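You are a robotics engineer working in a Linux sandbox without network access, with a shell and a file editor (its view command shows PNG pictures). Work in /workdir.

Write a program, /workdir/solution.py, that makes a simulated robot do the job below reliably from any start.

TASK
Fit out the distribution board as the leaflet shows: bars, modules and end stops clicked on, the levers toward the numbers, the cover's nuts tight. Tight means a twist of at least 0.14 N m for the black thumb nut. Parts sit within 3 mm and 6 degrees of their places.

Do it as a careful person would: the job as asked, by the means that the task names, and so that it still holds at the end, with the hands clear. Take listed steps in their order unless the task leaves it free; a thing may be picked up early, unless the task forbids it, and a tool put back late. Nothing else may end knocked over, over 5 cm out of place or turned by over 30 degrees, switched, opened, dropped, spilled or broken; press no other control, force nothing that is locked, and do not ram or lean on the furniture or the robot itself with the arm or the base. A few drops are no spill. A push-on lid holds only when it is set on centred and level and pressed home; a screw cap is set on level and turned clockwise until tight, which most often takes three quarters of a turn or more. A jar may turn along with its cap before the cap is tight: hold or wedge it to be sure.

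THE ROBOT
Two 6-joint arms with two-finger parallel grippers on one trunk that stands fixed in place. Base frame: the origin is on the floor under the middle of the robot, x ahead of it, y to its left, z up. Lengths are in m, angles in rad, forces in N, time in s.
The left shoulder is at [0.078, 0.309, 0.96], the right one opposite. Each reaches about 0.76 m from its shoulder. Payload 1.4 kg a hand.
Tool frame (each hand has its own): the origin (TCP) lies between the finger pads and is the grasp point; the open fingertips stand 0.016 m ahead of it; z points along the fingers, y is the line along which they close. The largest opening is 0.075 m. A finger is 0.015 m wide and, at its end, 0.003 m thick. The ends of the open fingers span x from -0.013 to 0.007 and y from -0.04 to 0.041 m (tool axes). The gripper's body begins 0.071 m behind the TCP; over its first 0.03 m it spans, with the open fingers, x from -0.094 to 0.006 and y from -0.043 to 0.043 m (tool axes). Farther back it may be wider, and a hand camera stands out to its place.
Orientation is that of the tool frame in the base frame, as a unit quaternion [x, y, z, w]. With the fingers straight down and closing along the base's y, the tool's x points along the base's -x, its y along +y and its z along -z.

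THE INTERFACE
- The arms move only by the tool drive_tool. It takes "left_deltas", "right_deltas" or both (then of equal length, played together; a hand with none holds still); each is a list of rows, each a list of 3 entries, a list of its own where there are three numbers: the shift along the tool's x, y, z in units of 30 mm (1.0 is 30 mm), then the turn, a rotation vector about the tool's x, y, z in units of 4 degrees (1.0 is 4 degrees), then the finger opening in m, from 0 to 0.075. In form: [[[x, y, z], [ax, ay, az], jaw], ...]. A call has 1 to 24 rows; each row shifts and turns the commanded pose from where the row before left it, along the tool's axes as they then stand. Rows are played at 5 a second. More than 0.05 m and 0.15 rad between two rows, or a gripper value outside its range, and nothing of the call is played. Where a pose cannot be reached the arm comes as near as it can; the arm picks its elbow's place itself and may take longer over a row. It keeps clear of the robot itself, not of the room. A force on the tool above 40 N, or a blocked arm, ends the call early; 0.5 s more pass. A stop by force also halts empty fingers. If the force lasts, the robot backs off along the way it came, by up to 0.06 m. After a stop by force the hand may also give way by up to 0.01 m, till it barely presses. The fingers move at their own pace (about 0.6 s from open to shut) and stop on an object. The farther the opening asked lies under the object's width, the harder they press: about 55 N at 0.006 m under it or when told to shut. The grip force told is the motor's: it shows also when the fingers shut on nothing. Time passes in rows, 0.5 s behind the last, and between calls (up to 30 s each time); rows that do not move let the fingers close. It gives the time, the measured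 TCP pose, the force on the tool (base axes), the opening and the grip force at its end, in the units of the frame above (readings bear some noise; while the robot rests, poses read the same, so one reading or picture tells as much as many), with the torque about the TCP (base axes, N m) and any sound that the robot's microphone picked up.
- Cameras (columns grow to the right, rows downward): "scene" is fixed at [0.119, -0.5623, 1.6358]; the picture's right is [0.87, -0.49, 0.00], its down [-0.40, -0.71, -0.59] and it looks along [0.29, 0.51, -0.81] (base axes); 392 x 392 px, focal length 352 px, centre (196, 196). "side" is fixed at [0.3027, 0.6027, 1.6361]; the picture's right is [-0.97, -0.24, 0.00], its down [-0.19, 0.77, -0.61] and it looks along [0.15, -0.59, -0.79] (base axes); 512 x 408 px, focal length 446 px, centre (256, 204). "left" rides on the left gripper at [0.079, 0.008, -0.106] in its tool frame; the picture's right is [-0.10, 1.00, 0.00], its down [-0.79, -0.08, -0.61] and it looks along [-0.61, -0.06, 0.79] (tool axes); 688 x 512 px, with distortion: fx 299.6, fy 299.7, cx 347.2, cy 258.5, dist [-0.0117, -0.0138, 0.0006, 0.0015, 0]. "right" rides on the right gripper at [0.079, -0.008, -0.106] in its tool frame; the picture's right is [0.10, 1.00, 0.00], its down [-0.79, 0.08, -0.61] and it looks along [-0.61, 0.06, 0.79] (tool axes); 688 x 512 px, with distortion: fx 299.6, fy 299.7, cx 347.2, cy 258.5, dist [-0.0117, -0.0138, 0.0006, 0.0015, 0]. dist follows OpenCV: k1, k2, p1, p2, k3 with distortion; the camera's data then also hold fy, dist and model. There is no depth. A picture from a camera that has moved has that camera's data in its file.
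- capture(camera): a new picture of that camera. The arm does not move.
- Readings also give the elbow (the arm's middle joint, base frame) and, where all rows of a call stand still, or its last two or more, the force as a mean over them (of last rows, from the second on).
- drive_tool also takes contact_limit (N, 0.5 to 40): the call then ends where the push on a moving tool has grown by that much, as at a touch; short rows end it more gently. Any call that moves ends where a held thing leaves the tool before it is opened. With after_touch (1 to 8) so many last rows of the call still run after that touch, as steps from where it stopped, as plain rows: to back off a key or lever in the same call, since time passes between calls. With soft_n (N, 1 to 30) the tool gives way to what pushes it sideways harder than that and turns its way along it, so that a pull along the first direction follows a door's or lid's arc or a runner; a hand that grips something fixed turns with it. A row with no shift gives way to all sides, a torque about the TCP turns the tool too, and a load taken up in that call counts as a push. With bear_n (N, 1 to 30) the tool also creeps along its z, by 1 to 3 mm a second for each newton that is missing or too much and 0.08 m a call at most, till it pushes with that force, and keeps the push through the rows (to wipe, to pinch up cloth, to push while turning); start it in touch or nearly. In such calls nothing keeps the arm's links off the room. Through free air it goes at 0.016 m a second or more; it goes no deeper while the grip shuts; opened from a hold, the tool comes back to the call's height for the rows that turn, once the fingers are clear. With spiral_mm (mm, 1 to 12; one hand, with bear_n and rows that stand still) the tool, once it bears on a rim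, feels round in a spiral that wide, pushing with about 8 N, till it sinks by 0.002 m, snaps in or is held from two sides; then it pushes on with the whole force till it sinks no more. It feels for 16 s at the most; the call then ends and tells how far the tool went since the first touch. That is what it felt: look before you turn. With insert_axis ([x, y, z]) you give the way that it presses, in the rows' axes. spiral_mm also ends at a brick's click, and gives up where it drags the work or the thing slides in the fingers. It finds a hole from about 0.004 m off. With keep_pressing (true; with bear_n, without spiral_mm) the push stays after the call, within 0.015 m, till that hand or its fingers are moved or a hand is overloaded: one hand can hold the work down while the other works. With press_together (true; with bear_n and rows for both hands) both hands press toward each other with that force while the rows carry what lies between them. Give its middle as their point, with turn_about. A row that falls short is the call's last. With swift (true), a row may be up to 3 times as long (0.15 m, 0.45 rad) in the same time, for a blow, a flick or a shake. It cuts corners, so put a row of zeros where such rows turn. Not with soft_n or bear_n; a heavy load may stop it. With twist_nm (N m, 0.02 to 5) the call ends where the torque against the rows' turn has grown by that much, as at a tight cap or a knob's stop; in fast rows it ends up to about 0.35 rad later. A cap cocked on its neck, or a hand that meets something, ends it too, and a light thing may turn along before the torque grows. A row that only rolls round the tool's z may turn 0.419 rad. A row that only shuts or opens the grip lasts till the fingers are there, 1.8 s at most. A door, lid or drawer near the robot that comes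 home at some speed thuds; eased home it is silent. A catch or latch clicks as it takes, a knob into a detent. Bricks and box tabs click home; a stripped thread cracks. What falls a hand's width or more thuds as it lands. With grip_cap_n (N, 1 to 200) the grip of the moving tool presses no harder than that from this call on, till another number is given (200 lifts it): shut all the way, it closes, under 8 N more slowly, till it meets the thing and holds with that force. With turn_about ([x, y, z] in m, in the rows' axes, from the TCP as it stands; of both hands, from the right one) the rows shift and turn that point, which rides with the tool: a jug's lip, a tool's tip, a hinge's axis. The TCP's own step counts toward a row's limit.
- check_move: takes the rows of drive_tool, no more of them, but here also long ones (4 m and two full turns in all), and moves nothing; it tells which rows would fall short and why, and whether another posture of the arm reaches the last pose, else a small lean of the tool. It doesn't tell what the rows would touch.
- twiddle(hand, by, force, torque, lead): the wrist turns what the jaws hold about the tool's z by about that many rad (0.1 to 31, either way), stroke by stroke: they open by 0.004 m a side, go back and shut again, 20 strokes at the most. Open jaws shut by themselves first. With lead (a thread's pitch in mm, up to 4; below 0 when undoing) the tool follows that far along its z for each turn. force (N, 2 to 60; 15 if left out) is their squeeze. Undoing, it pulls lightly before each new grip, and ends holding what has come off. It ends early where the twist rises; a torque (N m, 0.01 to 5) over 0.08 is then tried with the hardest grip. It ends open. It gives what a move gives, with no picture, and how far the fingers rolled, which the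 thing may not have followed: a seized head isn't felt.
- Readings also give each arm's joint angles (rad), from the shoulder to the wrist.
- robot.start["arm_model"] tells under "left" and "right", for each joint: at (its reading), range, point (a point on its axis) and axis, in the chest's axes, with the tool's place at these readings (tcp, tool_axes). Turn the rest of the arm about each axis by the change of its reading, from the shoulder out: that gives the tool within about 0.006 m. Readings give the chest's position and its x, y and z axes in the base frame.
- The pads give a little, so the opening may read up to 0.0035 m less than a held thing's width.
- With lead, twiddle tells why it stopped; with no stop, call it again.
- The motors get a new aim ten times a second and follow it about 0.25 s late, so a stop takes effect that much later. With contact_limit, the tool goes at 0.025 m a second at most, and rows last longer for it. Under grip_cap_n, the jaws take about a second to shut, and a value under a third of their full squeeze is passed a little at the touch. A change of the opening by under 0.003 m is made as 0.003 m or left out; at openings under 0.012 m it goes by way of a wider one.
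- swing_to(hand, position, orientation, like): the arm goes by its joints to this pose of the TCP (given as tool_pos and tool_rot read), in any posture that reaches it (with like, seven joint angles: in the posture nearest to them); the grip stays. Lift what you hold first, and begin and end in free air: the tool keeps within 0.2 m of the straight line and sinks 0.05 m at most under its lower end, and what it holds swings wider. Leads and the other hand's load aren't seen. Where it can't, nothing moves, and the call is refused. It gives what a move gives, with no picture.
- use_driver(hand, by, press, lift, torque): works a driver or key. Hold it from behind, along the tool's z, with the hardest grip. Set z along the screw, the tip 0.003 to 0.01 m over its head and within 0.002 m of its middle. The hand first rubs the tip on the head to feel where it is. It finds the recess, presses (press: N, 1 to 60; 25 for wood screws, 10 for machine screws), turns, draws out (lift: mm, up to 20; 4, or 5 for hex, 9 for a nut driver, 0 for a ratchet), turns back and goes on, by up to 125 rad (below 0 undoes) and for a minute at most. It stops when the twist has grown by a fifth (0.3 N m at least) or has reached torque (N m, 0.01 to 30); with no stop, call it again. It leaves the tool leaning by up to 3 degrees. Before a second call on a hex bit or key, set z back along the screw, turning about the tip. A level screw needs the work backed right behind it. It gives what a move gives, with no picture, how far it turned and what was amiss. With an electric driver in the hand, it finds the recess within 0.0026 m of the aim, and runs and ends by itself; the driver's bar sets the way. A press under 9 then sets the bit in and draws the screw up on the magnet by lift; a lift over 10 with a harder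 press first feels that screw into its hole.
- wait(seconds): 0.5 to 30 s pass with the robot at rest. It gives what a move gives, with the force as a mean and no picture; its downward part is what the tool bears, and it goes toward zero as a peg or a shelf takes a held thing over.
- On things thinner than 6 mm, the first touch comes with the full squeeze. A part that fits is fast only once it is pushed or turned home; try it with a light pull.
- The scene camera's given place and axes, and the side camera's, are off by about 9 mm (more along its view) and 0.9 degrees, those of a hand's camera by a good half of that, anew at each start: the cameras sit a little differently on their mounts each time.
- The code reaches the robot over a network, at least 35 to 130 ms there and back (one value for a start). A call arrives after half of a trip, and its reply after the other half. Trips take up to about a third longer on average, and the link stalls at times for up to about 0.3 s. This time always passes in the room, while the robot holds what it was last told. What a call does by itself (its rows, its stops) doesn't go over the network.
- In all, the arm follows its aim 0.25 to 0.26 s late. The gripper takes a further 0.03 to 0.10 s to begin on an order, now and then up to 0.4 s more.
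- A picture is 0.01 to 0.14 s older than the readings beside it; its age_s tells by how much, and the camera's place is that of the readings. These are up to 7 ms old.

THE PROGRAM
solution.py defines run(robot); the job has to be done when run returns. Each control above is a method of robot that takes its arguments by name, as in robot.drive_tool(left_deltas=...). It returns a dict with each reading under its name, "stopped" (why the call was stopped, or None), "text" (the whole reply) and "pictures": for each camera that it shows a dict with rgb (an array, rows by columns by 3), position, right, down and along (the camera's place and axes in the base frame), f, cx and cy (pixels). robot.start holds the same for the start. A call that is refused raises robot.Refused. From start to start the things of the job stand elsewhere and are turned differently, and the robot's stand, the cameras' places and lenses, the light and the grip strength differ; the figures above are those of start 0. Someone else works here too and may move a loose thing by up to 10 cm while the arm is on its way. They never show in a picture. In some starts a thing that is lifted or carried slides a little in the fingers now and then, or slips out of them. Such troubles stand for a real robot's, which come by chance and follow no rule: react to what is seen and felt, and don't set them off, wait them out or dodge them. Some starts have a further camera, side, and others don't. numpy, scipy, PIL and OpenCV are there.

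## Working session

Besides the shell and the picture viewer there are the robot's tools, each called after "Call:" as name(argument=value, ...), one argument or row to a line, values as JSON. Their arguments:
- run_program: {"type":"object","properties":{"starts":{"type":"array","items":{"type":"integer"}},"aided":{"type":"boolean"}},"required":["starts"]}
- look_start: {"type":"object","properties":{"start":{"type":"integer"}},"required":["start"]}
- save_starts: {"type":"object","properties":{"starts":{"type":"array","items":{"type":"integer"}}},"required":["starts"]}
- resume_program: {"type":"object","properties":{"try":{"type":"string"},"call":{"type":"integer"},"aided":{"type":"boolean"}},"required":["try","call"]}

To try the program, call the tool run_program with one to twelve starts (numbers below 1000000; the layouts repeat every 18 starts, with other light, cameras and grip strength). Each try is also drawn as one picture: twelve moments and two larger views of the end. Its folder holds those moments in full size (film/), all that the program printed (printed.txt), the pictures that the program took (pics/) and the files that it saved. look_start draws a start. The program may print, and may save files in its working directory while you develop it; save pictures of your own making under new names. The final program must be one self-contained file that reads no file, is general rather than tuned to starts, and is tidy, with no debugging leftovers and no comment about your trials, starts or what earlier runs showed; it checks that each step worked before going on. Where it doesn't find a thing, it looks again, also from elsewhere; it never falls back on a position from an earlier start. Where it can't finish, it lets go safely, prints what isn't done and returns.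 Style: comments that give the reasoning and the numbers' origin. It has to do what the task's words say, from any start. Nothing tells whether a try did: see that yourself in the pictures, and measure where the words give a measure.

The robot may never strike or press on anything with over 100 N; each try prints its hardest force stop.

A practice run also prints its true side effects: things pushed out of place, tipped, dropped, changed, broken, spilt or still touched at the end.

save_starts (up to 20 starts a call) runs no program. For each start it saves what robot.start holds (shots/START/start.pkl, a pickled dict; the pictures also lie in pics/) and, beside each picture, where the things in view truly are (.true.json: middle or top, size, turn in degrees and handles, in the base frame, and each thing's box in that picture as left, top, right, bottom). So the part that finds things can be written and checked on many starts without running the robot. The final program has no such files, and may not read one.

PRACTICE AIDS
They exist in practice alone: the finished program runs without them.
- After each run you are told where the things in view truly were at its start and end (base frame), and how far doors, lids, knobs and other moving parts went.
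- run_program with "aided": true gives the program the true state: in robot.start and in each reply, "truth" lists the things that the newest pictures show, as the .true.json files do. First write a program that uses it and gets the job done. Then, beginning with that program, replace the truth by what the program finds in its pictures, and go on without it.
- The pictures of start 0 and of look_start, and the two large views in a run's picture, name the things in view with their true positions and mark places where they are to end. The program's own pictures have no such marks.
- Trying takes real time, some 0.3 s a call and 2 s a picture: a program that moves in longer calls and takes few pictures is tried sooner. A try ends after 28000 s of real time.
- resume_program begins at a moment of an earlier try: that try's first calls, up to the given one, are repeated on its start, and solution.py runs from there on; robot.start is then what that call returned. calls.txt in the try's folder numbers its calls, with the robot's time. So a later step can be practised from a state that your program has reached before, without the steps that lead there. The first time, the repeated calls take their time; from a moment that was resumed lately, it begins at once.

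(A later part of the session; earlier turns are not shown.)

```bash
cd /workdir; ls; wc -l src/*.py dev/*.py; ls runs | tail -5
```

```text
dev
lst.py
lst2.py
pics
runs
shots
solution.py
src
start0
tmp
up.py
   108 src/a_geom.py
   144 src/b_solids.py
   113 src/c_models.py
   304 src/d_vision.py
    82 src/e_kinematics.py
   113 src/f_calibration.py
   197 src/g_arm.py
   176 src/h_things.py
   268 src/i_scene.py
    55 src/j_routes.py
    55 src/k_grasps.py
   322 src/l_plan.py
     9 src/m_seats.py
    52 dev/arm0.py
    28 dev/base0.py
     8 dev/build.py
   125 dev/dv.py
    34 dev/kin.py
    29 dev/kin0.py
    27 dev/replay.py
    18 dev/show.py
    21 dev/survey_prog.py
    88 dev/xp.py
  2376 total
026_start15
026_start16
026_start17
027_start0
028_start0
```

```bash
cd /workdir; cat src/a_geom.py src/b_solids.py src/c_models.py
```

```text
import itertools
import math
from collections import namedtuple

import cv2
import numpy as np
from scipy.spatial import ConvexHull
from scipy.spatial.distance import cdist
from scipy.spatial.transform import Rotation

cv2.setNumThreads(1)
MM = 1e-3
DEG = math.pi / 180
X, Y, Z = np.eye(3)


# ---------------------------------------------------------------------------
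# Poses (4 x 4 matrices). A twist is [shift, rotation vector] about a pivot.
# ---------------------------------------------------------------------------
def rx(a):
    c, s = math.cos(a), math.sin(a)
    return np.array([[1.0, 0, 0], [0, c, -s], [0, s, c]])


def ry(a):
    c, s = math.cos(a), math.sin(a)
    return np.array([[c, 0, s], [0, 1.0, 0], [-s, 0, c]])


def rz(a):
    c, s = math.cos(a), math.sin(a)
    return np.array([[c, -s, 0], [s, c, 0], [0, 0, 1.0]])


def skew(v):
    return np.array([[0, -v[2], v[1]], [v[2], 0, -v[0]], [-v[1], v[0], 0.0]])


def cross(a, b):
    return np.array([a[1] * b[2] - a[2] * b[1], a[2] * b[0] - a[0] * b[2], a[0] * b[1] - a[1] * b[0]])


def norm(v):
    return math.sqrt(float(np.dot(v, v)))


def unit(v):
    return np.asarray(v, float) / max(norm(v), 1e-12)


def rot(v):
    a = norm(v)
    if a < 1e-12:
        return np.eye(3)
    k = skew(np.asarray(v) / a)
    return np.eye(3) + math.sin(a) * k + (1 - math.cos(a)) * k @ k


def rotvec(R):
    v = 0.5 * np.array([R[2, 1] - R[1, 2], R[0, 2] - R[2, 0], R[1, 0] - R[0, 1]])
    s, c = norm(v), 0.5 * (np.trace(R) - 1)
    if c < -0.9:
        return Rotation.from_matrix(R).as_rotvec()
    return v * (math.atan2(s, c) / s) if s > 1e-12 else v


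def pose(p=(0, 0, 0), R=None):
    T = np.eye(4)
    T[:3, 3] = p
    if R is not None:
        T[:3, :3] = R
    return T


def inv(T):
    return pose(-T[:3, :3].T @ T[:3, 3], T[:3, :3].T)


def apply(T, P):
    return np.asarray(P) @ T[:3, :3].T + T[:3, 3]


def shifted(T, d):
    return pose(T[:3, 3] + d, T[:3, :3])


def twisted(T, twist, pivot=None):
    pivot = T[:3, 3] if pivot is None else pivot
    Q = rot(twist[3:])
    return pose(pivot + Q @ (T[:3, 3] - pivot) + twist[:3], Q @ T[:3, :3])


def twist_between(A, B):
    """The twist about A's origin that takes A to B."""
    return np.concatenate([B[:3, 3] - A[:3, 3], rotvec(B[:3, :3] @ A[:3, :3].T)])


def blend(A, B, s):
    return twisted(A, s * twist_between(A, B))


def frame(y, z):
    """The rotation with the given y and z axes."""
    return np.column_stack([cross(y, z), y, z])


def heading(T, axis=0):
    return math.atan2(T[1, axis], T[0, axis])


# ---------------------------------------------------------------------------
# Shapes. Every thing is a set of convex solids, which serve for predicting
# its edges in a picture and for keeping clear of it.
# ---------------------------------------------------------------------------
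# Rough colours in even light. Only the direction of the step from one colour
# to the next is used, so a colour cast does not matter.
COLOURS = {
    "wood": (165, 122, 72), "plastic": (200, 197, 189), "paper": (222, 220, 214), "rail": (150, 153, 158),
    "slot": (70, 70, 72), "black": (36, 36, 36), "grey": (108, 110, 112), "rib": (88, 92, 100),
    "red": (180, 38, 32), "yellow": (215, 170, 42), "blue": (48, 86, 170), "green": (50, 148, 68),
    "orange": (215, 95, 30), "copper": (185, 88, 38), "brass": (175, 140, 50), "steel": (170, 170, 170),
    "charcoal": (66, 66, 68), "hole": (20, 18, 16), "tab": (135, 138, 145), "stand": (150, 108, 66), "finger": (52, 52, 52), "unknown": (128, 128, 128),
}
PAINT = {name: i for i, name in enumerate(COLOURS)}
PALETTE = np.array(list(COLOURS.values()), float)


class Solid:
    """The convex hull of some points (given in mm, kept in m)."""

    def __init__(self, points, paint, print_only=False, smooth=False):
        self.corners = np.array(points, float) * MM
        self.paint, self.print_only, self.smooth = PAINT[paint], print_only, smooth
        planes = ConvexHull(self.corners / MM).equations
        self.planes = planes[np.unique(np.round(planes, 4) + 0.0, axis=0, return_index=True)[1]] * [1, 1, 1, MM]

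    def edges(self):
        on = np.abs(self.corners @ self.planes[:, :3].T + self.planes[:, 3]) < 1e-7
        shared = on.T.astype(int) @ on
        for i, j in zip(*np.nonzero(np.triu(shared, 1) == 2)):
            a, b = self.corners[on[:, i] & on[:, j]]
            # A print has no thickness to speak of: its outline is that of its top.
            if not self.print_only or min(a[2], b[2]) > self.corners[:, 2].max() - 1e-7:
                yield a, b, i, j


def box(xs, ys, zs, paint, print_only=False):
    return Solid([(x, y, z) for x in xs for y in ys for z in zs], paint, print_only)


def decal(xs, ys, z, paint, layer=1):
    return box(xs, ys, (z - 0.01, z + 0.02 * layer), paint, True)


def rod(x, y, radius, zs, paint, sides=12, print_only=False):
    ring = [(x + radius * math.cos(a), y + radius * math.sin(a)) for a in np.arange(sides) * 2 * math.pi / sides]
    return Solid([(u, v, z) for u, v in ring for z in zs], paint, print_only, True)


class Shape:
    def __init__(self, solids, spacing=3.0):
        self.solids = solids
        self.planes = np.vstack([s.planes for s in solids]).astype(np.float32)
        self.first = np.cumsum([0] + [len(s.planes) for s in solids])[:-1]
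        self.paints = np.array([s.paint for s in solids])
        corners = np.vstack([s.corners for s in solids])
        self.low, self.high = corners.min(0), corners.max(0)
        self.lows = np.array([s.corners.min(0) for s in solids], np.float32)
        self.highs = np.array([s.corners.max(0) for s in solids], np.float32)
        self.middle, self.radius = (self.low + self.high) / 2, norm(self.high - self.low) / 2
        self.corners = np.vstack([s.corners for s in solids if not s.print_only])
        points, tangents, source = [], [], []
        for k, s in enumerate(solids):
            for a, b, i, j in s.edges():
                length = norm(b - a) / MM
                if length < (1.0 if s.smooth else 1.9):
                    continue
                # Long edges get their samples farther apart: they would outvote the short ones.
                n = max(1, round(length / (spacing * max(1.0, math.sqrt(length / 40)))))
                for f in (np.arange(n) + 0.5) / n:
                    points.append(a + f * (b - a))
                    tangents.append(unit(b - a))
                    source.append((k, i, j))
        points = np.array(points)
        outside = self.depth(points) > -0.2 * MM
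        self.points, self.tangents, self.source = points[outside], np.array(tangents)[outside], np.array(source)[outside]

    def depth(self, P):
        """Signed distance of points to the shape (negative inside; a little short near edges)."""
        d = np.asarray(P, np.float32) @ self.planes[:, :3].T + self.planes[:, 3]
        return np.maximum.reduceat(d, self.first, axis=1).min(1)

    def cast(self, origin, rays):
        """Distance, paint and normal where the rays first meet the shape."""
        slope = rays.astype(np.float32) @ self.planes[:, :3].T
        slope[slope == 0] = 1e-9
        t = -(self.planes[:, :3] @ origin.astype(np.float32) + self.planes[:, 3]) / slope
        entering = np.where(slope < 0, t, np.float32(-np.inf))
        near = np.maximum.reduceat(entering, self.first, axis=1)
        far = np.minimum.reduceat(np.where(slope < 0, np.float32(np.inf), t), self.first, axis=1)
        near[(near > far) | (near < 0)] = np.inf
        k = near.argmin(1)
        dist = near[np.arange(len(k)), k]
        face = (entering == dist[:, None]).argmax(1)
        return dist, self.paints[k], self.planes[face, :3]


class Body:
    """A shape at a pose."""

    def __init__(self, shape, T):
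        self.shape, self.T = shape, T

    def middle(self):
        return apply(self.T, self.shape.middle)


def cast(bodies, origin, rays, table):
    """What unit rays from one point meet first: distance, paint, normal and the body's index (-1: the table)."""
    normal = np.tile(table[:3, 2], (len(rays), 1))
    dist = ((table[:3, 3] - origin) @ table[:3, 2]) / np.minimum(rays @ table[:3, 2], -1e-3)
    paint, owner = np.full(len(rays), PAINT["wood"]), np.full(len(rays), -1)
    for k, body in enumerate(bodies):
        R, shape = body.T[:3, :3], body.shape
        o, d = (origin - body.T[:3, 3]) @ R, rays @ R
        d[d == 0] = 1e-9
        a, b = (shape.low - 1e-4 - o) / d, (shape.high + 1e-4 - o) / d
        enter, leave = np.minimum(a, b).max(1), np.maximum(a, b).min(1)
        chosen = np.nonzero((enter <= leave) & (leave > 0) & (enter < dist))[0]
        for i in range(0, len(chosen), 1500):
            sel = chosen[i:i + 1500]
            t, p, n = shape.cast(o, d[sel])
            hit = t < dist[sel] + 1e-4 * (owner[sel] < 0)
            sel = sel[hit]
            dist[sel], paint[sel], normal[sel], owner[sel] = t[hit], p[hit], n[hit] @ R.T, k
    return dist, paint, normal, owner


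def clearance(bodies, obstacles, enough=0.03):
    """The least gap between two sets of bodies, negative where they overlap; larger gaps than `enough` read as that."""
    least = enough
    for a in bodies:
        for b in obstacles:
            if norm(a.middle() - b.middle()) - a.shape.radius - b.shape.radius < least:
                relative = inv(b.T) @ a.T
                # Two convex solids that overlap have an edge of one inside the other.
                for points, shape in ((apply(relative, a.shape.points), b.shape), (apply(inv(relative), b.shape.points), a.shape)):
                    margin = max(least, 0.0)
                    points = points[((points > shape.low - margin) & (points < shape.high + margin)).all(1)]
                    if len(points):
                        least = min(least, float(shape.depth(points).min()))
    return least


# ---------------------------------------------------------------------------
# The parts (mm, measured in close pictures). Each is given as it sits in the
# board: x away from the robot, y along the rail, origin under its middle.
# ---------------------------------------------------------------------------
WALL_TOP = 25.0
FOOT = 6.0  # height at which modules and end stops stand when on the rail
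STUD_Y = 133.0
SEAT_BORDERS = (122, 108, 72, 36, 18, 0, -18, -36, -54, -72, -90, -108, -122)
BANDS = ("red", "black", "yellow", "blue", "blue", "red", "green", "red", "green")


def make_base():
    walls = (3, WALL_TOP)
    solids = [box((-80, 80), (-146, 146), (0, 3), "plastic"), box((76, 80), (-146, 146), walls, "plastic"),
              box((-80, -76), (-47.5, 47.5), walls, "plastic"), box((-17.5, 17.5), (-122, 122), (3, 10.5), "rail")]
    for s in (1, -1):
        solids += [box((-76, 76), (s * 142, s * 146), walls, "plastic"),
                   box((-80, -76), (s * 72.5, s * 146), walls, "plastic"),
                   box((s * 27, s * 33), (-119, 119), (3, FOOT), "plastic"),
                   box((53, 69), (s * 15, s * 109), (3, 12.4), "plastic"),
                   rod(0, s * STUD_Y, 5.7, (3, 65), "plastic"), rod(0, s * STUD_Y, 3, (65, 76), "steel"),
                   rod(61, s * 24, 2.2, (12.4, 17.5), "plastic", 8), rod(61, s * 100, 2.2, (12.4, 17.5), "plastic", 8)]
    solids += [decal((-52, -44), ys, 3, band) for *ys, band in zip(SEAT_BORDERS[1:], SEAT_BORDERS[2:], BANDS)]
    solids += [decal((-3, 3), (a - 3, b + 3), 10.5, "slot") for a, b in zip(SEAT_BORDERS, SEAT_BORDERS[1:])]
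    return Shape(solids)


def make_module(width, band):
    h = width / 2 - 0.2
    solids = [box((-42.5, 42.5), (-h, h), (5, 46), "plastic"), box((-22.5, 22.5), (-h, h), (46, 70), "plastic"),
              box((-42.5, -18), (-h, h), (0, 5), "plastic"), box((18, 42.5), (-h, h), (0, 5), "plastic")]
    if band:
        solids += [box((-18.7, -12.8), (3 - h, h - 3), (70, 76), band), decal((8, 21.3), (1 - h, h - 1), 70, band),
                   decal((-13, -3), (3 - h, h - 3), 70, "slot")]
        solids += [decal((s * 34.6, s * 38.4), (y - 4.4, y + 4.4), 46, "black")
                   for s in (1, -1) for y in ((0,) if width < 20 else (-9, 9))]
    if band == "black":  # the leakage breaker's test button
        solids.append(box((10.5, 18.5), (-12, -1), (70, 71.5), "orange"))
    return Shape(solids, 2.5)


def make_bar(colour):
    return Shape([box((-6, 6), (-44.5, 44.5), (0, 13.7), colour), box((-3.6, 3.6), (-40, 40), (13.7, 21), "brass")], 2.5)


def make_busbar():
    solids = [box((-3, 3), (-62, 62), (7.4, 12.4), "copper")]
    solids += [box((-1, 1), (y - 3, y + 3), (0, 7.4), "copper") for y in range(-54, 55, 18)]
    solids += [box((-3, 3), (y - 8.8, y + 8.8), (12.4, 20.4), "tab") for y in (-40, 0, 40)]
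    return Shape(solids, 2.0)


def make_cover():
    top = (40, 43)
    solids = []
    for s in (1, -1):
        solids += [box((s * 23.5, s * 80), (-146, 146), top, "plastic"),
                   box((-23.5, 23.5), (s * 108.5, s * 146), top, "plastic"),
                   box((s * 77, s * 80), (-146, 146), (0, top[0]), "plastic"),
                   box((-77, 77), (s * 143, s * 146), (0, top[0]), "plastic"),
                   box((s * 53.2, s * 59.4), (-70, 70), (top[1], 61), "rib"),
                   rod(0, s * STUD_Y, 3.3, (top[1] - 0.01, top[1] + 0.02), "slot", 10, True)]
        for layer, (paint, half, near, far) in enumerate((("black", 14.5, 39.5, 65.5), ("yellow", 11.5, 42.5, 64))):
            corners = ((far, 95 - half), (far, 95 + half), (near, 95))
            solids.append(Solid([(s * x, -s * y, top[1] + dz) for x, y in corners for dz in (-0.01, 0.02 + 0.02 * layer)],
                                paint, True))
    return Shape(solids)


BASE, COVER, BUSBAR = make_base(), make_cover(), make_busbar()
STOP = Shape([box((-24, 24), (-5, 5), (5, 40), "grey"), box((-24, -18), (-5, 5), (0, 5), "grey"),
              box((18, 24), (-5, 5), (0, 5), "grey")], 2.0)
ENTRY = Shape([box((-6.85, -2.6), (-15.6, 15.6), (0, 21.1), "black"), box((2.6, 6.85), (-15.6, 15.6), (0, 21.1), "black"),
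               box((-2.6, 2.6), (-11.7, 11.7), (0, 21.1), "black")], 2.0)
NUT = Shape([rod(0, 0, 11, (4, 13.7), "charcoal", 20), rod(0, 0, 6, (0, 4), "charcoal"),
             rod(0, 0, 2.5, (13.69, 13.72), "hole", 10, True)], 2.0)
REST = Shape([box((s * 1.7, s * 11), (-65, 65), (0, 12), "stand") for s in (1, -1)])


# A finger in slices: z, its back and front in x, and its thickness (tool frame, from its outline in the hand's camera).
FINGER_SLICES = ((16.5, -5, 6, 2.5), (7, -14.2, 7, 3.6), (-3, -21.4, 6.5, 5.6), (-15, -28, 7.2, 7.8),
                 (-29, -36.7, 7, 14.2), (-45, -50, 7, 21))


def make_finger(s, paint, pad=0.0):
    rings = [[(x, s * y, z + pad) for x in (back - pad, front + pad) for y in (0.45 - pad, 0.45 + thick + pad)]
             for z, back, front, thick in FINGER_SLICES]
    root = [(x, s * y, z) for x, z in ((9, -72), (9, -43), (-95, -46), (-95, -72)) for y in (-0.5, 26)]
    return Shape([Solid(a + b, paint) for a, b in zip(rings, rings[1:])] + [Solid(root, "unknown")], 2.5)


def make_palm(side):
    """The gripper's body, the wrist and the camera, whose own front is left out so as not to block its view."""
    lens = pose((79, 8 * side, -106), ry(-37.5 * DEG))
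    camera = apply(lens, [(x, y, z) for x in (-22, 22) for y in (-23, 23) for z in (-14, -30)])
    return Shape([box((-95, 10), (-47, 47), (-101, -50), "unknown"), rod(-44, 0, 35, (-205, -101), "unknown", 8),
                  Solid(camera, "unknown"), box((-15, 62), (-20, 20), (-140, -122), "unknown")], 7.0)


PAD = np.array([0, 0, 0.01])  # the middle of the pads at the fingertips
FINGERS = [make_finger(s, "finger") for s in (1, -1)]
FINGER_MASKS = [make_finger(s, "unknown", 0.8) for s in (1, -1)]
PALMS = {side: make_palm(side) for side in (1, -1)}


def fingers_at(shapes, T, jaw):
    return [Body(shape, T @ pose((0, s * jaw / 2, 0))) for s, shape in zip((1, -1), shapes)]


def hand_at(side, T, jaw):
    return fingers_at(FINGERS, T, jaw) + [Body(PALMS[side], T)]
```

```bash
cd /workdir; cat src/d_vision.py src/e_kinematics.py
```

```text
# ---------------------------------------------------------------------------
# Fitting shapes to the edges of a picture
# ---------------------------------------------------------------------------
# Steps of log colour are split into brightness and two hues. Shadows and wood
# grain change mostly the brightness, so the hues count for more.
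TO_FEATURES = np.array([[1 / 3, 1 / 3, 1 / 3], [1.6, -1.6, 0], [0.8, 0.8, -1.6]])
DARK = 14.0  # grey levels added before taking logarithms, about the grain of a dark patch


class View:
    """A picture with the camera's lens and its believed pose."""

    def __init__(self, picture, T):
        self.rgb = np.asarray(picture["rgb"])
        self.smooth = cv2.GaussianBlur(self.rgb.astype(np.float32), (0, 0), 0.7)
        self.f = np.array([picture["f"], picture.get("fy", picture["f"])], float)
        # The given centre counts from the picture's corner, pixel indices from the first pixel's middle.
        self.centre = np.array([picture["cx"], picture["cy"]], float) - 0.5
        self.k = np.array(picture.get("dist", np.zeros(5)), float)
        self.size = np.array(self.rgb.shape[1::-1])
        self.T = T
        self.hand = []  # bodies that ride with the camera
        self.chances = None

    def distort(self, xy):
        x, y, k = xy[..., 0], xy[..., 1], self.k
        r2 = np.minimum(x * x + y * y, 4.0)
        s = 1 + r2 * (k[0] + r2 * (k[1] + r2 * k[4]))
        return np.stack([x * s + 2 * k[2] * x * y + k[3] * (r2 + 2 * x * x),
                         y * s + k[2] * (r2 + 2 * y * y) + 2 * k[3] * x * y], -1)

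    def project(self, P):
        Q = (P - self.T[:3, 3]) @ self.T[:3, :3]
        return self.distort(Q[..., :2] / np.maximum(Q[..., 2:], 1e-3)) * self.f + self.centre

    def rays(self, uv):
        goal = (np.asarray(uv, float) - self.centre) / self.f
        xy = goal.copy()
        for _ in range(5):
            xy += goal - self.distort(xy)
        d = np.concatenate([xy, np.ones(xy.shape[:-1] + (1,))], -1) @ self.T[:3, :3].T
        return d / np.linalg.norm(d, axis=-1, keepdims=True)

    def inside(self, uv, border=3):
        return ((uv >= border) & (uv <= self.size - 1 - border)).all(-1)

    def sample(self, uv, image=None):
        uv = np.asarray(uv, np.float32)
        return cv2.remap(self.smooth if image is None else image, uv[..., 0], uv[..., 1], cv2.INTER_LINEAR,
                         borderMode=cv2.BORDER_REPLICATE)


class Edges:
    """The samples of some bodies' edges that should show in a view, with the colour step expected at each."""

    def __init__(self, view, bodies, others, table, limit=450):
        P = np.vstack([apply(b.T, b.shape.points) for b in bodies])
        tangent = np.vstack([b.shape.tangents @ b.T[:3, :3].T for b in bodies])
        self.index = np.arange(len(P))
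        eye = view.T[:3, 3]
        ray = P - eye
        reach = np.linalg.norm(ray, axis=1)
        ray /= reach[:, None]
        side = np.cross(ray, tangent)
        sine = np.linalg.norm(side, axis=1)
        keep = np.nonzero(view.inside(view.project(P), 5) & (sine > 0.25) & (ray @ view.T[:3, 2] > 0.3))[0]
        if len(keep) > 4 * limit:
            keep = keep[np.random.default_rng(0).permutation(len(keep))[:4 * limit]]
        P, tangent, ray, reach, side = P[keep], tangent[keep], ray[keep], reach[keep], side[keep] / sine[keep, None]
        n = len(P)
        # Look half a pixel to either side of each sample.
        both = np.vstack([ray - side * 0.5 / view.f[0], ray + side * 0.5 / view.f[0]])
        dist, paint, normal, owner = cast(list(bodies) + list(others) + view.hand, eye, both, table)
        dist, paint, owner = dist.reshape(2, n), paint.reshape(2, n), owner.reshape(2, n)
        normal = normal.reshape(2, n, 3)
        slack = 1.0 * MM + 0.006 * reach
        mine = (owner >= 0) & (owner < len(bodies)) & (np.abs(dist - reach) < slack)
        visible = mine.any(0) & (dist.min(0) > reach - slack) & (paint != PAINT["unknown"]).all(0)
        # Light comes mostly from above, so tops are brighter than sides.
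        shade = 0.68 + 0.32 * (normal @ table[:3, 2])
        look = np.log(PALETTE[paint] * shade[..., None] + DARK) @ TO_FEATURES.T
        step = look[1] - look[0]
        same = paint[0] == paint[1]
        corner = (np.einsum("ij,ij->i", normal[0], normal[1]) < 0.6) | (np.abs(dist[0] - dist[1]) > 3 * slack)
        size = np.linalg.norm(step, axis=1)
        # Where only the lighting tells two faces apart, or one is shiny, either may be the brighter.
        shiny = np.isin(paint, [PAINT["rail"], PAINT["steel"]]).any(0) & (paint != PAINT["slot"]).all(0)
        self.unsigned = (size < 0.2) | shiny & (np.linalg.norm(step[:, 1:], axis=1) < 0.3)
        step[self.unsigned] = (0.15, 0, 0)
        chosen = np.nonzero(visible & (~same | corner & (paint[0] != PAINT["finger"])))[0]
        if len(chosen) > limit:
            chosen = chosen[np.random.default_rng(0).permutation(len(chosen))[:limit]]
        self.index, self.unsigned, self.step = keep[chosen], self.unsigned[chosen], step[chosen]
        self.P, self.side, self.tangent = P[chosen], side[chosen], tangent[chosen]
        self.paint = paint[:, chosen]
        self.size = np.linalg.norm(self.step, axis=1)
        self.weight = np.where(same[chosen] | self.unsigned, 0.4, 1.0)

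    def __len__(self):
        return len(self.P)

    def in_picture(self, view, P):
        """Pixels of the samples, the edges' normals there and pixels per metre across them."""
        uv = view.project(P)
        along = view.project(P + 1e-4 * self.tangent) - uv
        along /= np.linalg.norm(along, axis=1, keepdims=True) + 1e-12
        normal = np.stack([-along[:, 1], along[:, 0]], 1)
        gain = np.einsum("ij,ij->i", view.project(P + 1e-4 * self.side) - uv, normal) / 1e-4
        return uv, normal * np.sign(gain)[:, None], np.abs(gain)

    def strength(self, change):
        """How well measured steps of log colour (samples along the first axis) agree with the expected ones, -1 to 1."""
        shape = (len(self),) + (1,) * (change.ndim - 2)
        direction = (self.step / self.size[:, None]) @ TO_FEATURES
        s = np.einsum("i...k,ik->i...", change, direction.astype(np.float32))
        s = np.where(self.unsigned.reshape(shape), np.abs(s), s)
        return s / (np.abs(s) + (0.06 + 0.22 * self.size).reshape(shape))

    def measure(self, view, P, span):
        """Look across each edge for the step: offsets in pixels, their strengths, and the pixels per metre."""
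        uv, normal, gain = self.in_picture(view, P)
        offsets = np.arange(-math.ceil(span) - 2, math.ceil(span) + 2.01, 0.5)
        line = uv[:, None] + offsets[:, None] * normal[:, None]
        along = normal[:, None, ::-1] * (1.1, -1.1)
        colour = (view.sample(line) + view.sample(line + along) + view.sample(line - along)) / 3
        logs = np.log(colour + DARK)
        score = self.strength(logs[:, 6:] - logs[:, :-6])
        offsets = offsets[3:-3]
        peak = (score[:, 1:-1] >= score[:, :-2]) & (score[:, 1:-1] > score[:, 2:])
        k = np.where(peak, score[:, 1:-1] * np.exp(-0.5 * (offsets[1:-1] / (0.8 * span)) ** 2), -1).argmax(1) + 1
        rows = np.arange(len(k))
        found = np.where(peak[rows, k - 1] & view.inside(uv), np.maximum(score[rows, k], 0), 0)
        # Logarithms would pull a blurred edge toward its dark side: place it by the plain colours.
        jump = colour[rows, k + 6] - colour[rows, k]
        slope = np.einsum("ijk,ik->ij", colour[:, 2:] - colour[:, :-2], jump)
        window = k[:, None] + np.arange(0, 5)
        window = np.clip(window + (slope[rows[:, None], window].argmax(1) - 2)[:, None], 0, slope.shape[1] - 1)
        mass = slope[rows[:, None], window]
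        mass = np.maximum(mass - 0.9 * np.maximum(mass.min(1, keepdims=True), 0), 0) + 1e-9
        place = (mass * window).sum(1) / mass.sum(1)
        return offsets[0] + 0.5 * (place - 2), found, gain


class Fit:
    """A rigid correction of some bodies: the move, its covariance about the pivot, and how well the edges agree."""

    def __init__(self, twist, pivot, covariance, score, count):
        self.twist, self.move = twist, twisted(np.eye(4), twist, pivot)
        self.covariance, self.score, self.count = covariance, score, count


def coarse_search(view, edges, pivot, prior):
    """Try moves drawn from the prior, narrowing on the best; gives the twist whose edges agree best."""
    pick = np.random.default_rng(1).permutation(len(edges))[:140]
    few = object.__new__(Edges)
    few.__dict__ = {name: (value if name == "paint" else value[pick]) for name, value in edges.__dict__.items()}
    uv, normal, _ = few.in_picture(view, few.P)
    arm = few.P - pivot
    moves = [np.tile(e, (len(arm), 1)) for e in np.eye(3)] + [np.cross(e, arm) for e in np.eye(3)]
    flow = np.stack([(view.project(few.P + 1e-4 * m) - uv) / 1e-4 for m in moves], -1)
    # Modes of the prior, scaled so that a unit of each moves the picture by one pixel.
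    root = np.linalg.cholesky(prior + 1e-14 * np.eye(6))
    _, spread, modes = np.linalg.svd(flow.reshape(-1, 6) @ root / math.sqrt(len(arm)), full_matrices=False)
    basis = root @ modes.T / spread
    if spread[0] < 1.5:
        return np.zeros(6)
    rng = np.random.default_rng(2)
    best = np.zeros((1, 6))
    for width, blur, count in ((1e9, 2.0, 900), (5.0, 1.5, 500), (2.5, 1.0, 300)):
        if width > 1e8 and spread[0] < 5:
            continue
        tries = best[rng.integers(len(best), size=count)]
        tries[len(best):] += rng.normal(size=(count - len(best), 6)) * np.minimum(1.2 * spread, width)
        tries[:len(best)] = best
        at = uv[:, None] + np.einsum("ijk,nk->inj", flow @ basis, tries)
        low, high = np.clip([at.min((0, 1)) - 8, at.max((0, 1)) + 8], 0, view.size - 2).astype(int)
        logs = np.log(cv2.GaussianBlur(view.smooth[low[1]:high[1] + 2, low[0]:high[0] + 2], (0, 0), blur) + DARK)
        reach = (1.3 * blur + 0.5) * normal[:, None]
        change = view.sample(at - low + reach, logs) - view.sample(at - low - reach, logs)
        score = (few.strength(change) * view.inside(at, 1)).T @ few.weight / few.weight.sum()
        score -= 0.01 * ((tries / spread) ** 2).sum(1)
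        best = tries[np.argsort(-score)[:8]]
    return basis @ best[0]


def fit(view, bodies, others, table, pivot, prior, carry=False, start=None, search=None):
    """Move the bodies as one so that their edges match the picture.

    prior is the covariance of the twist about the pivot. The search begins at the twist `start` and is as wide as the
    covariance `search`, if these are given. With carry, the doubt lies in the camera's pose, so the other bodies and
    the table move along.
    """
    twist = np.zeros(6) if start is None else start
    information = np.linalg.inv(prior + 1e-14 * np.eye(6))
    covariance, score, edges = prior, 0.0, []
    for stage, spans in enumerate(((), (5, 3.5), (2.5, 2, 2))):
        move = twisted(np.eye(4), twist, pivot)
        around = [Body(b.shape, move @ b.T) for b in others] if carry else others
        edges = Edges(view, [Body(b.shape, move @ b.T) for b in bodies], around, move @ table if carry else table)
        if len(edges) < 8:
            return Fit(np.zeros(6), pivot, prior, 0.0, len(edges))
        if stage == 0:
            twist = twist + coarse_search(view, edges, pivot + twist[:3], prior if search is None else search)
        home = apply(inv(move), edges.P)
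        for span in spans:
            P = apply(twisted(np.eye(4), twist, pivot), home)
            offset, found, gain = edges.measure(view, P, span)
            J = np.hstack([edges.side, np.cross(P - pivot - twist[:3], edges.side)]) * gain[:, None]
            step = np.zeros(6)
            for _ in range(4):
                # Errors of 0.6 px, shared by neighbouring samples, so that many count as at most 60.
                w = edges.weight * found ** 2 / (1 + ((offset - J @ step) / (0.3 * span)) ** 2) ** 2
                w *= 2.5 / 0.6 ** 2 * min(1.0, 60 / max(w.sum() * 2.5, 1))
                covariance = np.linalg.inv(J.T @ (J * w[:, None]) + information)
                step = covariance @ (J.T @ (w * offset) - information @ twist)
            twist = twist + step
            agree = np.minimum(found / 0.5, 1) * np.exp(-0.5 * ((offset - J @ step) / 0.9) ** 2)
            score = float(agree @ edges.weight / edges.weight.sum())
    return Fit(twist, pivot, covariance, score, len(edges))


def spread(shift, turn, about=None, pivot=None):
    """Covariance of a twist about the pivot, from standard deviations (mm, degrees) of one about another point."""
    S = np.diag(np.concatenate([np.broadcast_to(shift, 3) * MM, np.broadcast_to(turn, 3) * DEG]) ** 2)
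    return S if about is None else moved_covariance(S, about, pivot)


def moved_covariance(S, about, pivot):
    A = np.eye(6)
    A[:3, 3:] = -skew(pivot - about)
    return A @ S @ A.T


# ---------------------------------------------------------------------------
# Colours
# ---------------------------------------------------------------------------
# Each family: its paints, and the mean and spread of log(red/green), log(green/blue) and log brightness,
# once the picture is balanced on the wood.
FAMILIES = {
    "wood": (("wood", "stand"), (0.28, 0.45, 4.75), (0.06, 0.09, 0.35)),
    "white": (("plastic", "paper", "rail", "steel"), (0.06, 0.09, 5.2), (0.07, 0.1, 0.4)),
    "grey": (("grey", "tab", "rib", "slot"), (0.0, -0.01, 4.6), (0.06, 0.08, 0.3)),
    "black": (("black", "charcoal", "hole", "finger"), (0.05, 0.05, 3.75), (0.12, 0.14, 0.38)),
    "red": (("red", "orange"), (1.0, 0.12, 4.5), (0.3, 0.15, 0.4)),
    "yellow": (("yellow",), (0.2, 1.0, 4.7), (0.1, 0.25, 0.5)),
    "brass": (("brass",), (0.1, 0.6, 5.2), (0.1, 0.25, 0.5)),
    "blue": (("blue",), (-0.42, -0.5, 4.6), (0.18, 0.2, 0.5)),
    "green": (("green",), (-0.7, 0.5, 4.5), (0.28, 0.2, 0.5)),
    "copper": (("copper",), (0.64, 0.7, 4.35), (0.14, 0.2, 0.45)),
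}
FAMILY = np.array([next((k for k, f in enumerate(FAMILIES.values()) if paint in f[0]), -1) for paint in COLOURS])
WOOD, WHITE, GREY, BLACK, RED, YELLOW, BRASS, BLUE, GREEN, COPPER = range(10)


def colour_chances(view):
    """For each family, a picture of how well (0 to 255) each pixel suits it."""
    if view.chances is None:
        logs = np.log(view.smooth + 6)
        look = np.dstack([logs[..., 0] - logs[..., 1], logs[..., 1] - logs[..., 2], logs.mean(2)])
        _, wood, width = FAMILIES["wood"]
        few = np.ascontiguousarray(look[::4, ::4])
        wooden = (np.abs(few - wood) < (0.18, 0.22, 1.2)).all(2)
        if wooden.sum() > 300:
            usual = np.median(few[wooden], 0)
            # The light falls unevenly: the wood round about tells how bright it is at each place.
            share = cv2.GaussianBlur(wooden.astype(np.float32), (0, 0), 7)
            light = cv2.GaussianBlur((few[..., 2] - usual[2]) * wooden, (0, 0), 7) / (share + 0.03)
            look += (wood - usual).astype(np.float32)
            look[..., 2] -= 0.8 * cv2.resize(light, tuple(view.size.tolist()))
        chances = np.array([(1 + (((look - np.float32(mean)) / np.float32(width)) ** 2).sum(2) / 12) ** -7.5
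                            * np.float32(2e-3 / np.prod(width)) for _, mean, width in FAMILIES.values()])
        chances[BRASS] *= 0.1
        chances /= chances.sum(0) + 1e-4
        # Brass mirrors its surroundings, and blur washes the colour out of narrow strips.
        chances[BRASS] += chances[YELLOW] + 0.65 * chances[[WOOD, WHITE, GREY, COPPER]].sum(0)
        for family in (BLUE, GREEN):
            chances[family] = cv2.dilate(chances[family], np.ones((3, 3), np.uint8))
        # White, grey and black differ only in brightness, which shade and sheen confuse.
        white, grey, black = chances[[WHITE, GREY, BLACK]]
        chances[[WHITE, GREY, BLACK]] = white + 0.7 * grey, grey + 0.5 * white + 0.3 * black, black + 0.6 * grey + 0.12 * white
        view.chances = (255 * chances).astype(np.uint8)
    return view.chances


def colour_match(view, body, others):
    """How well the colours in the body's outline agree with its paints (0 to 1), and how much of it shows (0 to 1)."""
    uv = view.project(apply(body.T, body.shape.corners))
    low, high = np.maximum(uv.min(0), -200), np.minimum(uv.max(0), view.size + 200)
    step = max(1.0, math.sqrt(max(np.prod(high - low), 1) / 1200))
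    uv = np.mgrid[low[0]:high[0]:step, low[1]:high[1]:step].reshape(2, -1).T
    if len(uv) == 0 or (body.middle() - view.T[:3, 3]) @ view.T[:3, 2] < 0.02:
        return 0.0, 0.0
    rays = view.rays(uv)
    alone = cast([body], view.T[:3, 3], rays, TABLE)[3] == 0
    uv, rays = uv[alone & view.inside(uv)], rays[alone & view.inside(uv)]
    _, paint, _, owner = cast([body] + list(others) + view.hand, view.T[:3, 3], rays, TABLE)
    uv, family = np.round(uv[owner == 0]).astype(int), FAMILY[paint[owner == 0]]
    if len(uv) == 0:
        return 0.0, 0.0
    # A small patch of colour tells as much as a larger white face: weigh each family by the root of its area.
    weight = 1 / np.sqrt(np.bincount(family)[family])
    return float(colour_chances(view)[family, uv[:, 1], uv[:, 0]] @ weight / weight.sum() / 255), len(uv) / alone.sum()


# ---------------------------------------------------------------------------
# The arm's geometry, as robot.start["arm_model"] gives it. The functions work
# on stacks of poses too. `side` is 1 for the left arm and -1 for the right.
# ---------------------------------------------------------------------------
UPPER_ARM, FOREARM, FOREARM_BEND = 0.264, math.hypot(0.245, 0.06), math.atan2(0.06, 0.245)
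SHOULDER_OFFSET, WRIST_DROP = 0.02, 0.074
WRIST = np.array([-0.044, 0, -0.1663])  # where the last two axes cross, in the tool frame
DOWN = np.diag([-1.0, 1, -1])  # the tool pointing straight down
LOWEST = np.array([-2.583, -1.536, 0.035, -1.536, 0.035, -2.059])
HIGHEST = np.array([3.019, 2.059, 3.054, 1.536, 3.107, 2.059])
TABLE_Z = 0.74
TABLE = pose((0, 0, TABLE_Z))


def shoulder(side):
    return np.array([0.06, 0.3 * side, 0.96])


def turns(axis, angles):
    """A stack of rotations about the x (0), y (1) or z (2) axis."""
    c, s = np.cos(angles), np.sin(angles)
    R = np.zeros(np.shape(angles) + (3, 3))
    i, j = (axis + 1) % 3, (axis + 2) % 3
    R[..., axis, axis], R[..., i, i], R[..., j, j], R[..., j, i], R[..., i, j] = 1, c, c, s, -s
    return R


def poses(p, R):
    T = np.zeros(np.broadcast_shapes(np.shape(p)[:-1], np.shape(R)[:-2]) + (4, 4))
    T[..., :3, :3], T[..., :3, 3], T[..., 3, 3] = R, p, 1
    return T


def chain(side, q):
    """The tool's pose, and a point on each joint's axis with that axis."""
    q = np.asarray(q, float)
    R1 = turns(2, -side * q[..., 0])
    R2 = R1 @ turns(1, q[..., 1])
    R3 = R2 @ turns(1, q[..., 2] - math.pi / 2)
    R4 = R3 @ turns(1, q[..., 3] - math.pi / 2)
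    R5 = R4 @ turns(0, side * (q[..., 4] - math.pi / 2))
    R6 = R5 @ turns(2, side * q[..., 5]) @ DOWN
    p2 = shoulder(side) + SHOULDER_OFFSET * R1[..., 0]
    p3 = p2 + UPPER_ARM * R2[..., 2]
    p4 = p3 + R3 @ np.array([0.245, 0, 0.06])
    p5 = p4 - WRIST_DROP * R4[..., 2]
    points = np.stack([p2 - SHOULDER_OFFSET * R1[..., 0], p2, p3, p4, p5, p5], -2)
    axes = np.stack([-side * R1[..., 2], R1[..., 1], R1[..., 1], R1[..., 1], side * R4[..., 0], side * R5[..., 2]], -2)
    return poses(p5 - R6 @ WRIST, R6), points, axes


def forward(side, q):
    return chain(side, q)[0]


def jacobian(side, q):
    """Twist of the tool, about the TCP, per radian of each joint."""
    T, points, axes = chain(side, q)
    return np.vstack([np.cross(axes, T[:3, 3] - points).T, axes.T])


def inverse(side, T, zeros=0.0):
    """Joint readings for the poses, and the room left: radians to the nearest limit or to a straight elbow."""
    R = T[..., :3, :3]
    w = T[..., :3, 3] + R @ WRIST - shoulder(side)
    swing = np.arctan2(w[..., 1], w[..., 0])
    M = turns(2, -swing) @ R @ DOWN
    pitch = np.arctan2(M[..., 0, 2], M[..., 2, 2])
    out = np.hypot(w[..., 0], w[..., 1]) - SHOULDER_OFFSET + WRIST_DROP * np.sin(pitch)
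    up = w[..., 2] + WRIST_DROP * np.cos(pitch)
    cosine = (out ** 2 + up ** 2 - UPPER_ARM ** 2 - FOREARM ** 2) / (2 * UPPER_ARM * FOREARM)
    bend = np.arccos(np.clip(cosine, -1, 1))
    q2 = np.arctan2(out, up) - np.arctan2(FOREARM * np.sin(bend), UPPER_ARM + FOREARM * np.cos(bend))
    q3 = bend + FOREARM_BEND
    q = np.stack([-side * swing, q2, q3, pitch + math.pi - q2 - q3,
                  math.pi / 2 + side * np.arcsin(np.clip(-M[..., 1, 2], -1, 1)),
                  side * np.arctan2(M[..., 1, 0], M[..., 1, 1])], -1) - zeros
    straight = np.maximum(cosine, np.cos(np.maximum(q[..., 2] - FOREARM_BEND, 0)))
    room = np.minimum(np.minimum(q - LOWEST, HIGHEST - q).min(-1), 3 * (1 - straight))
    return q, room
```

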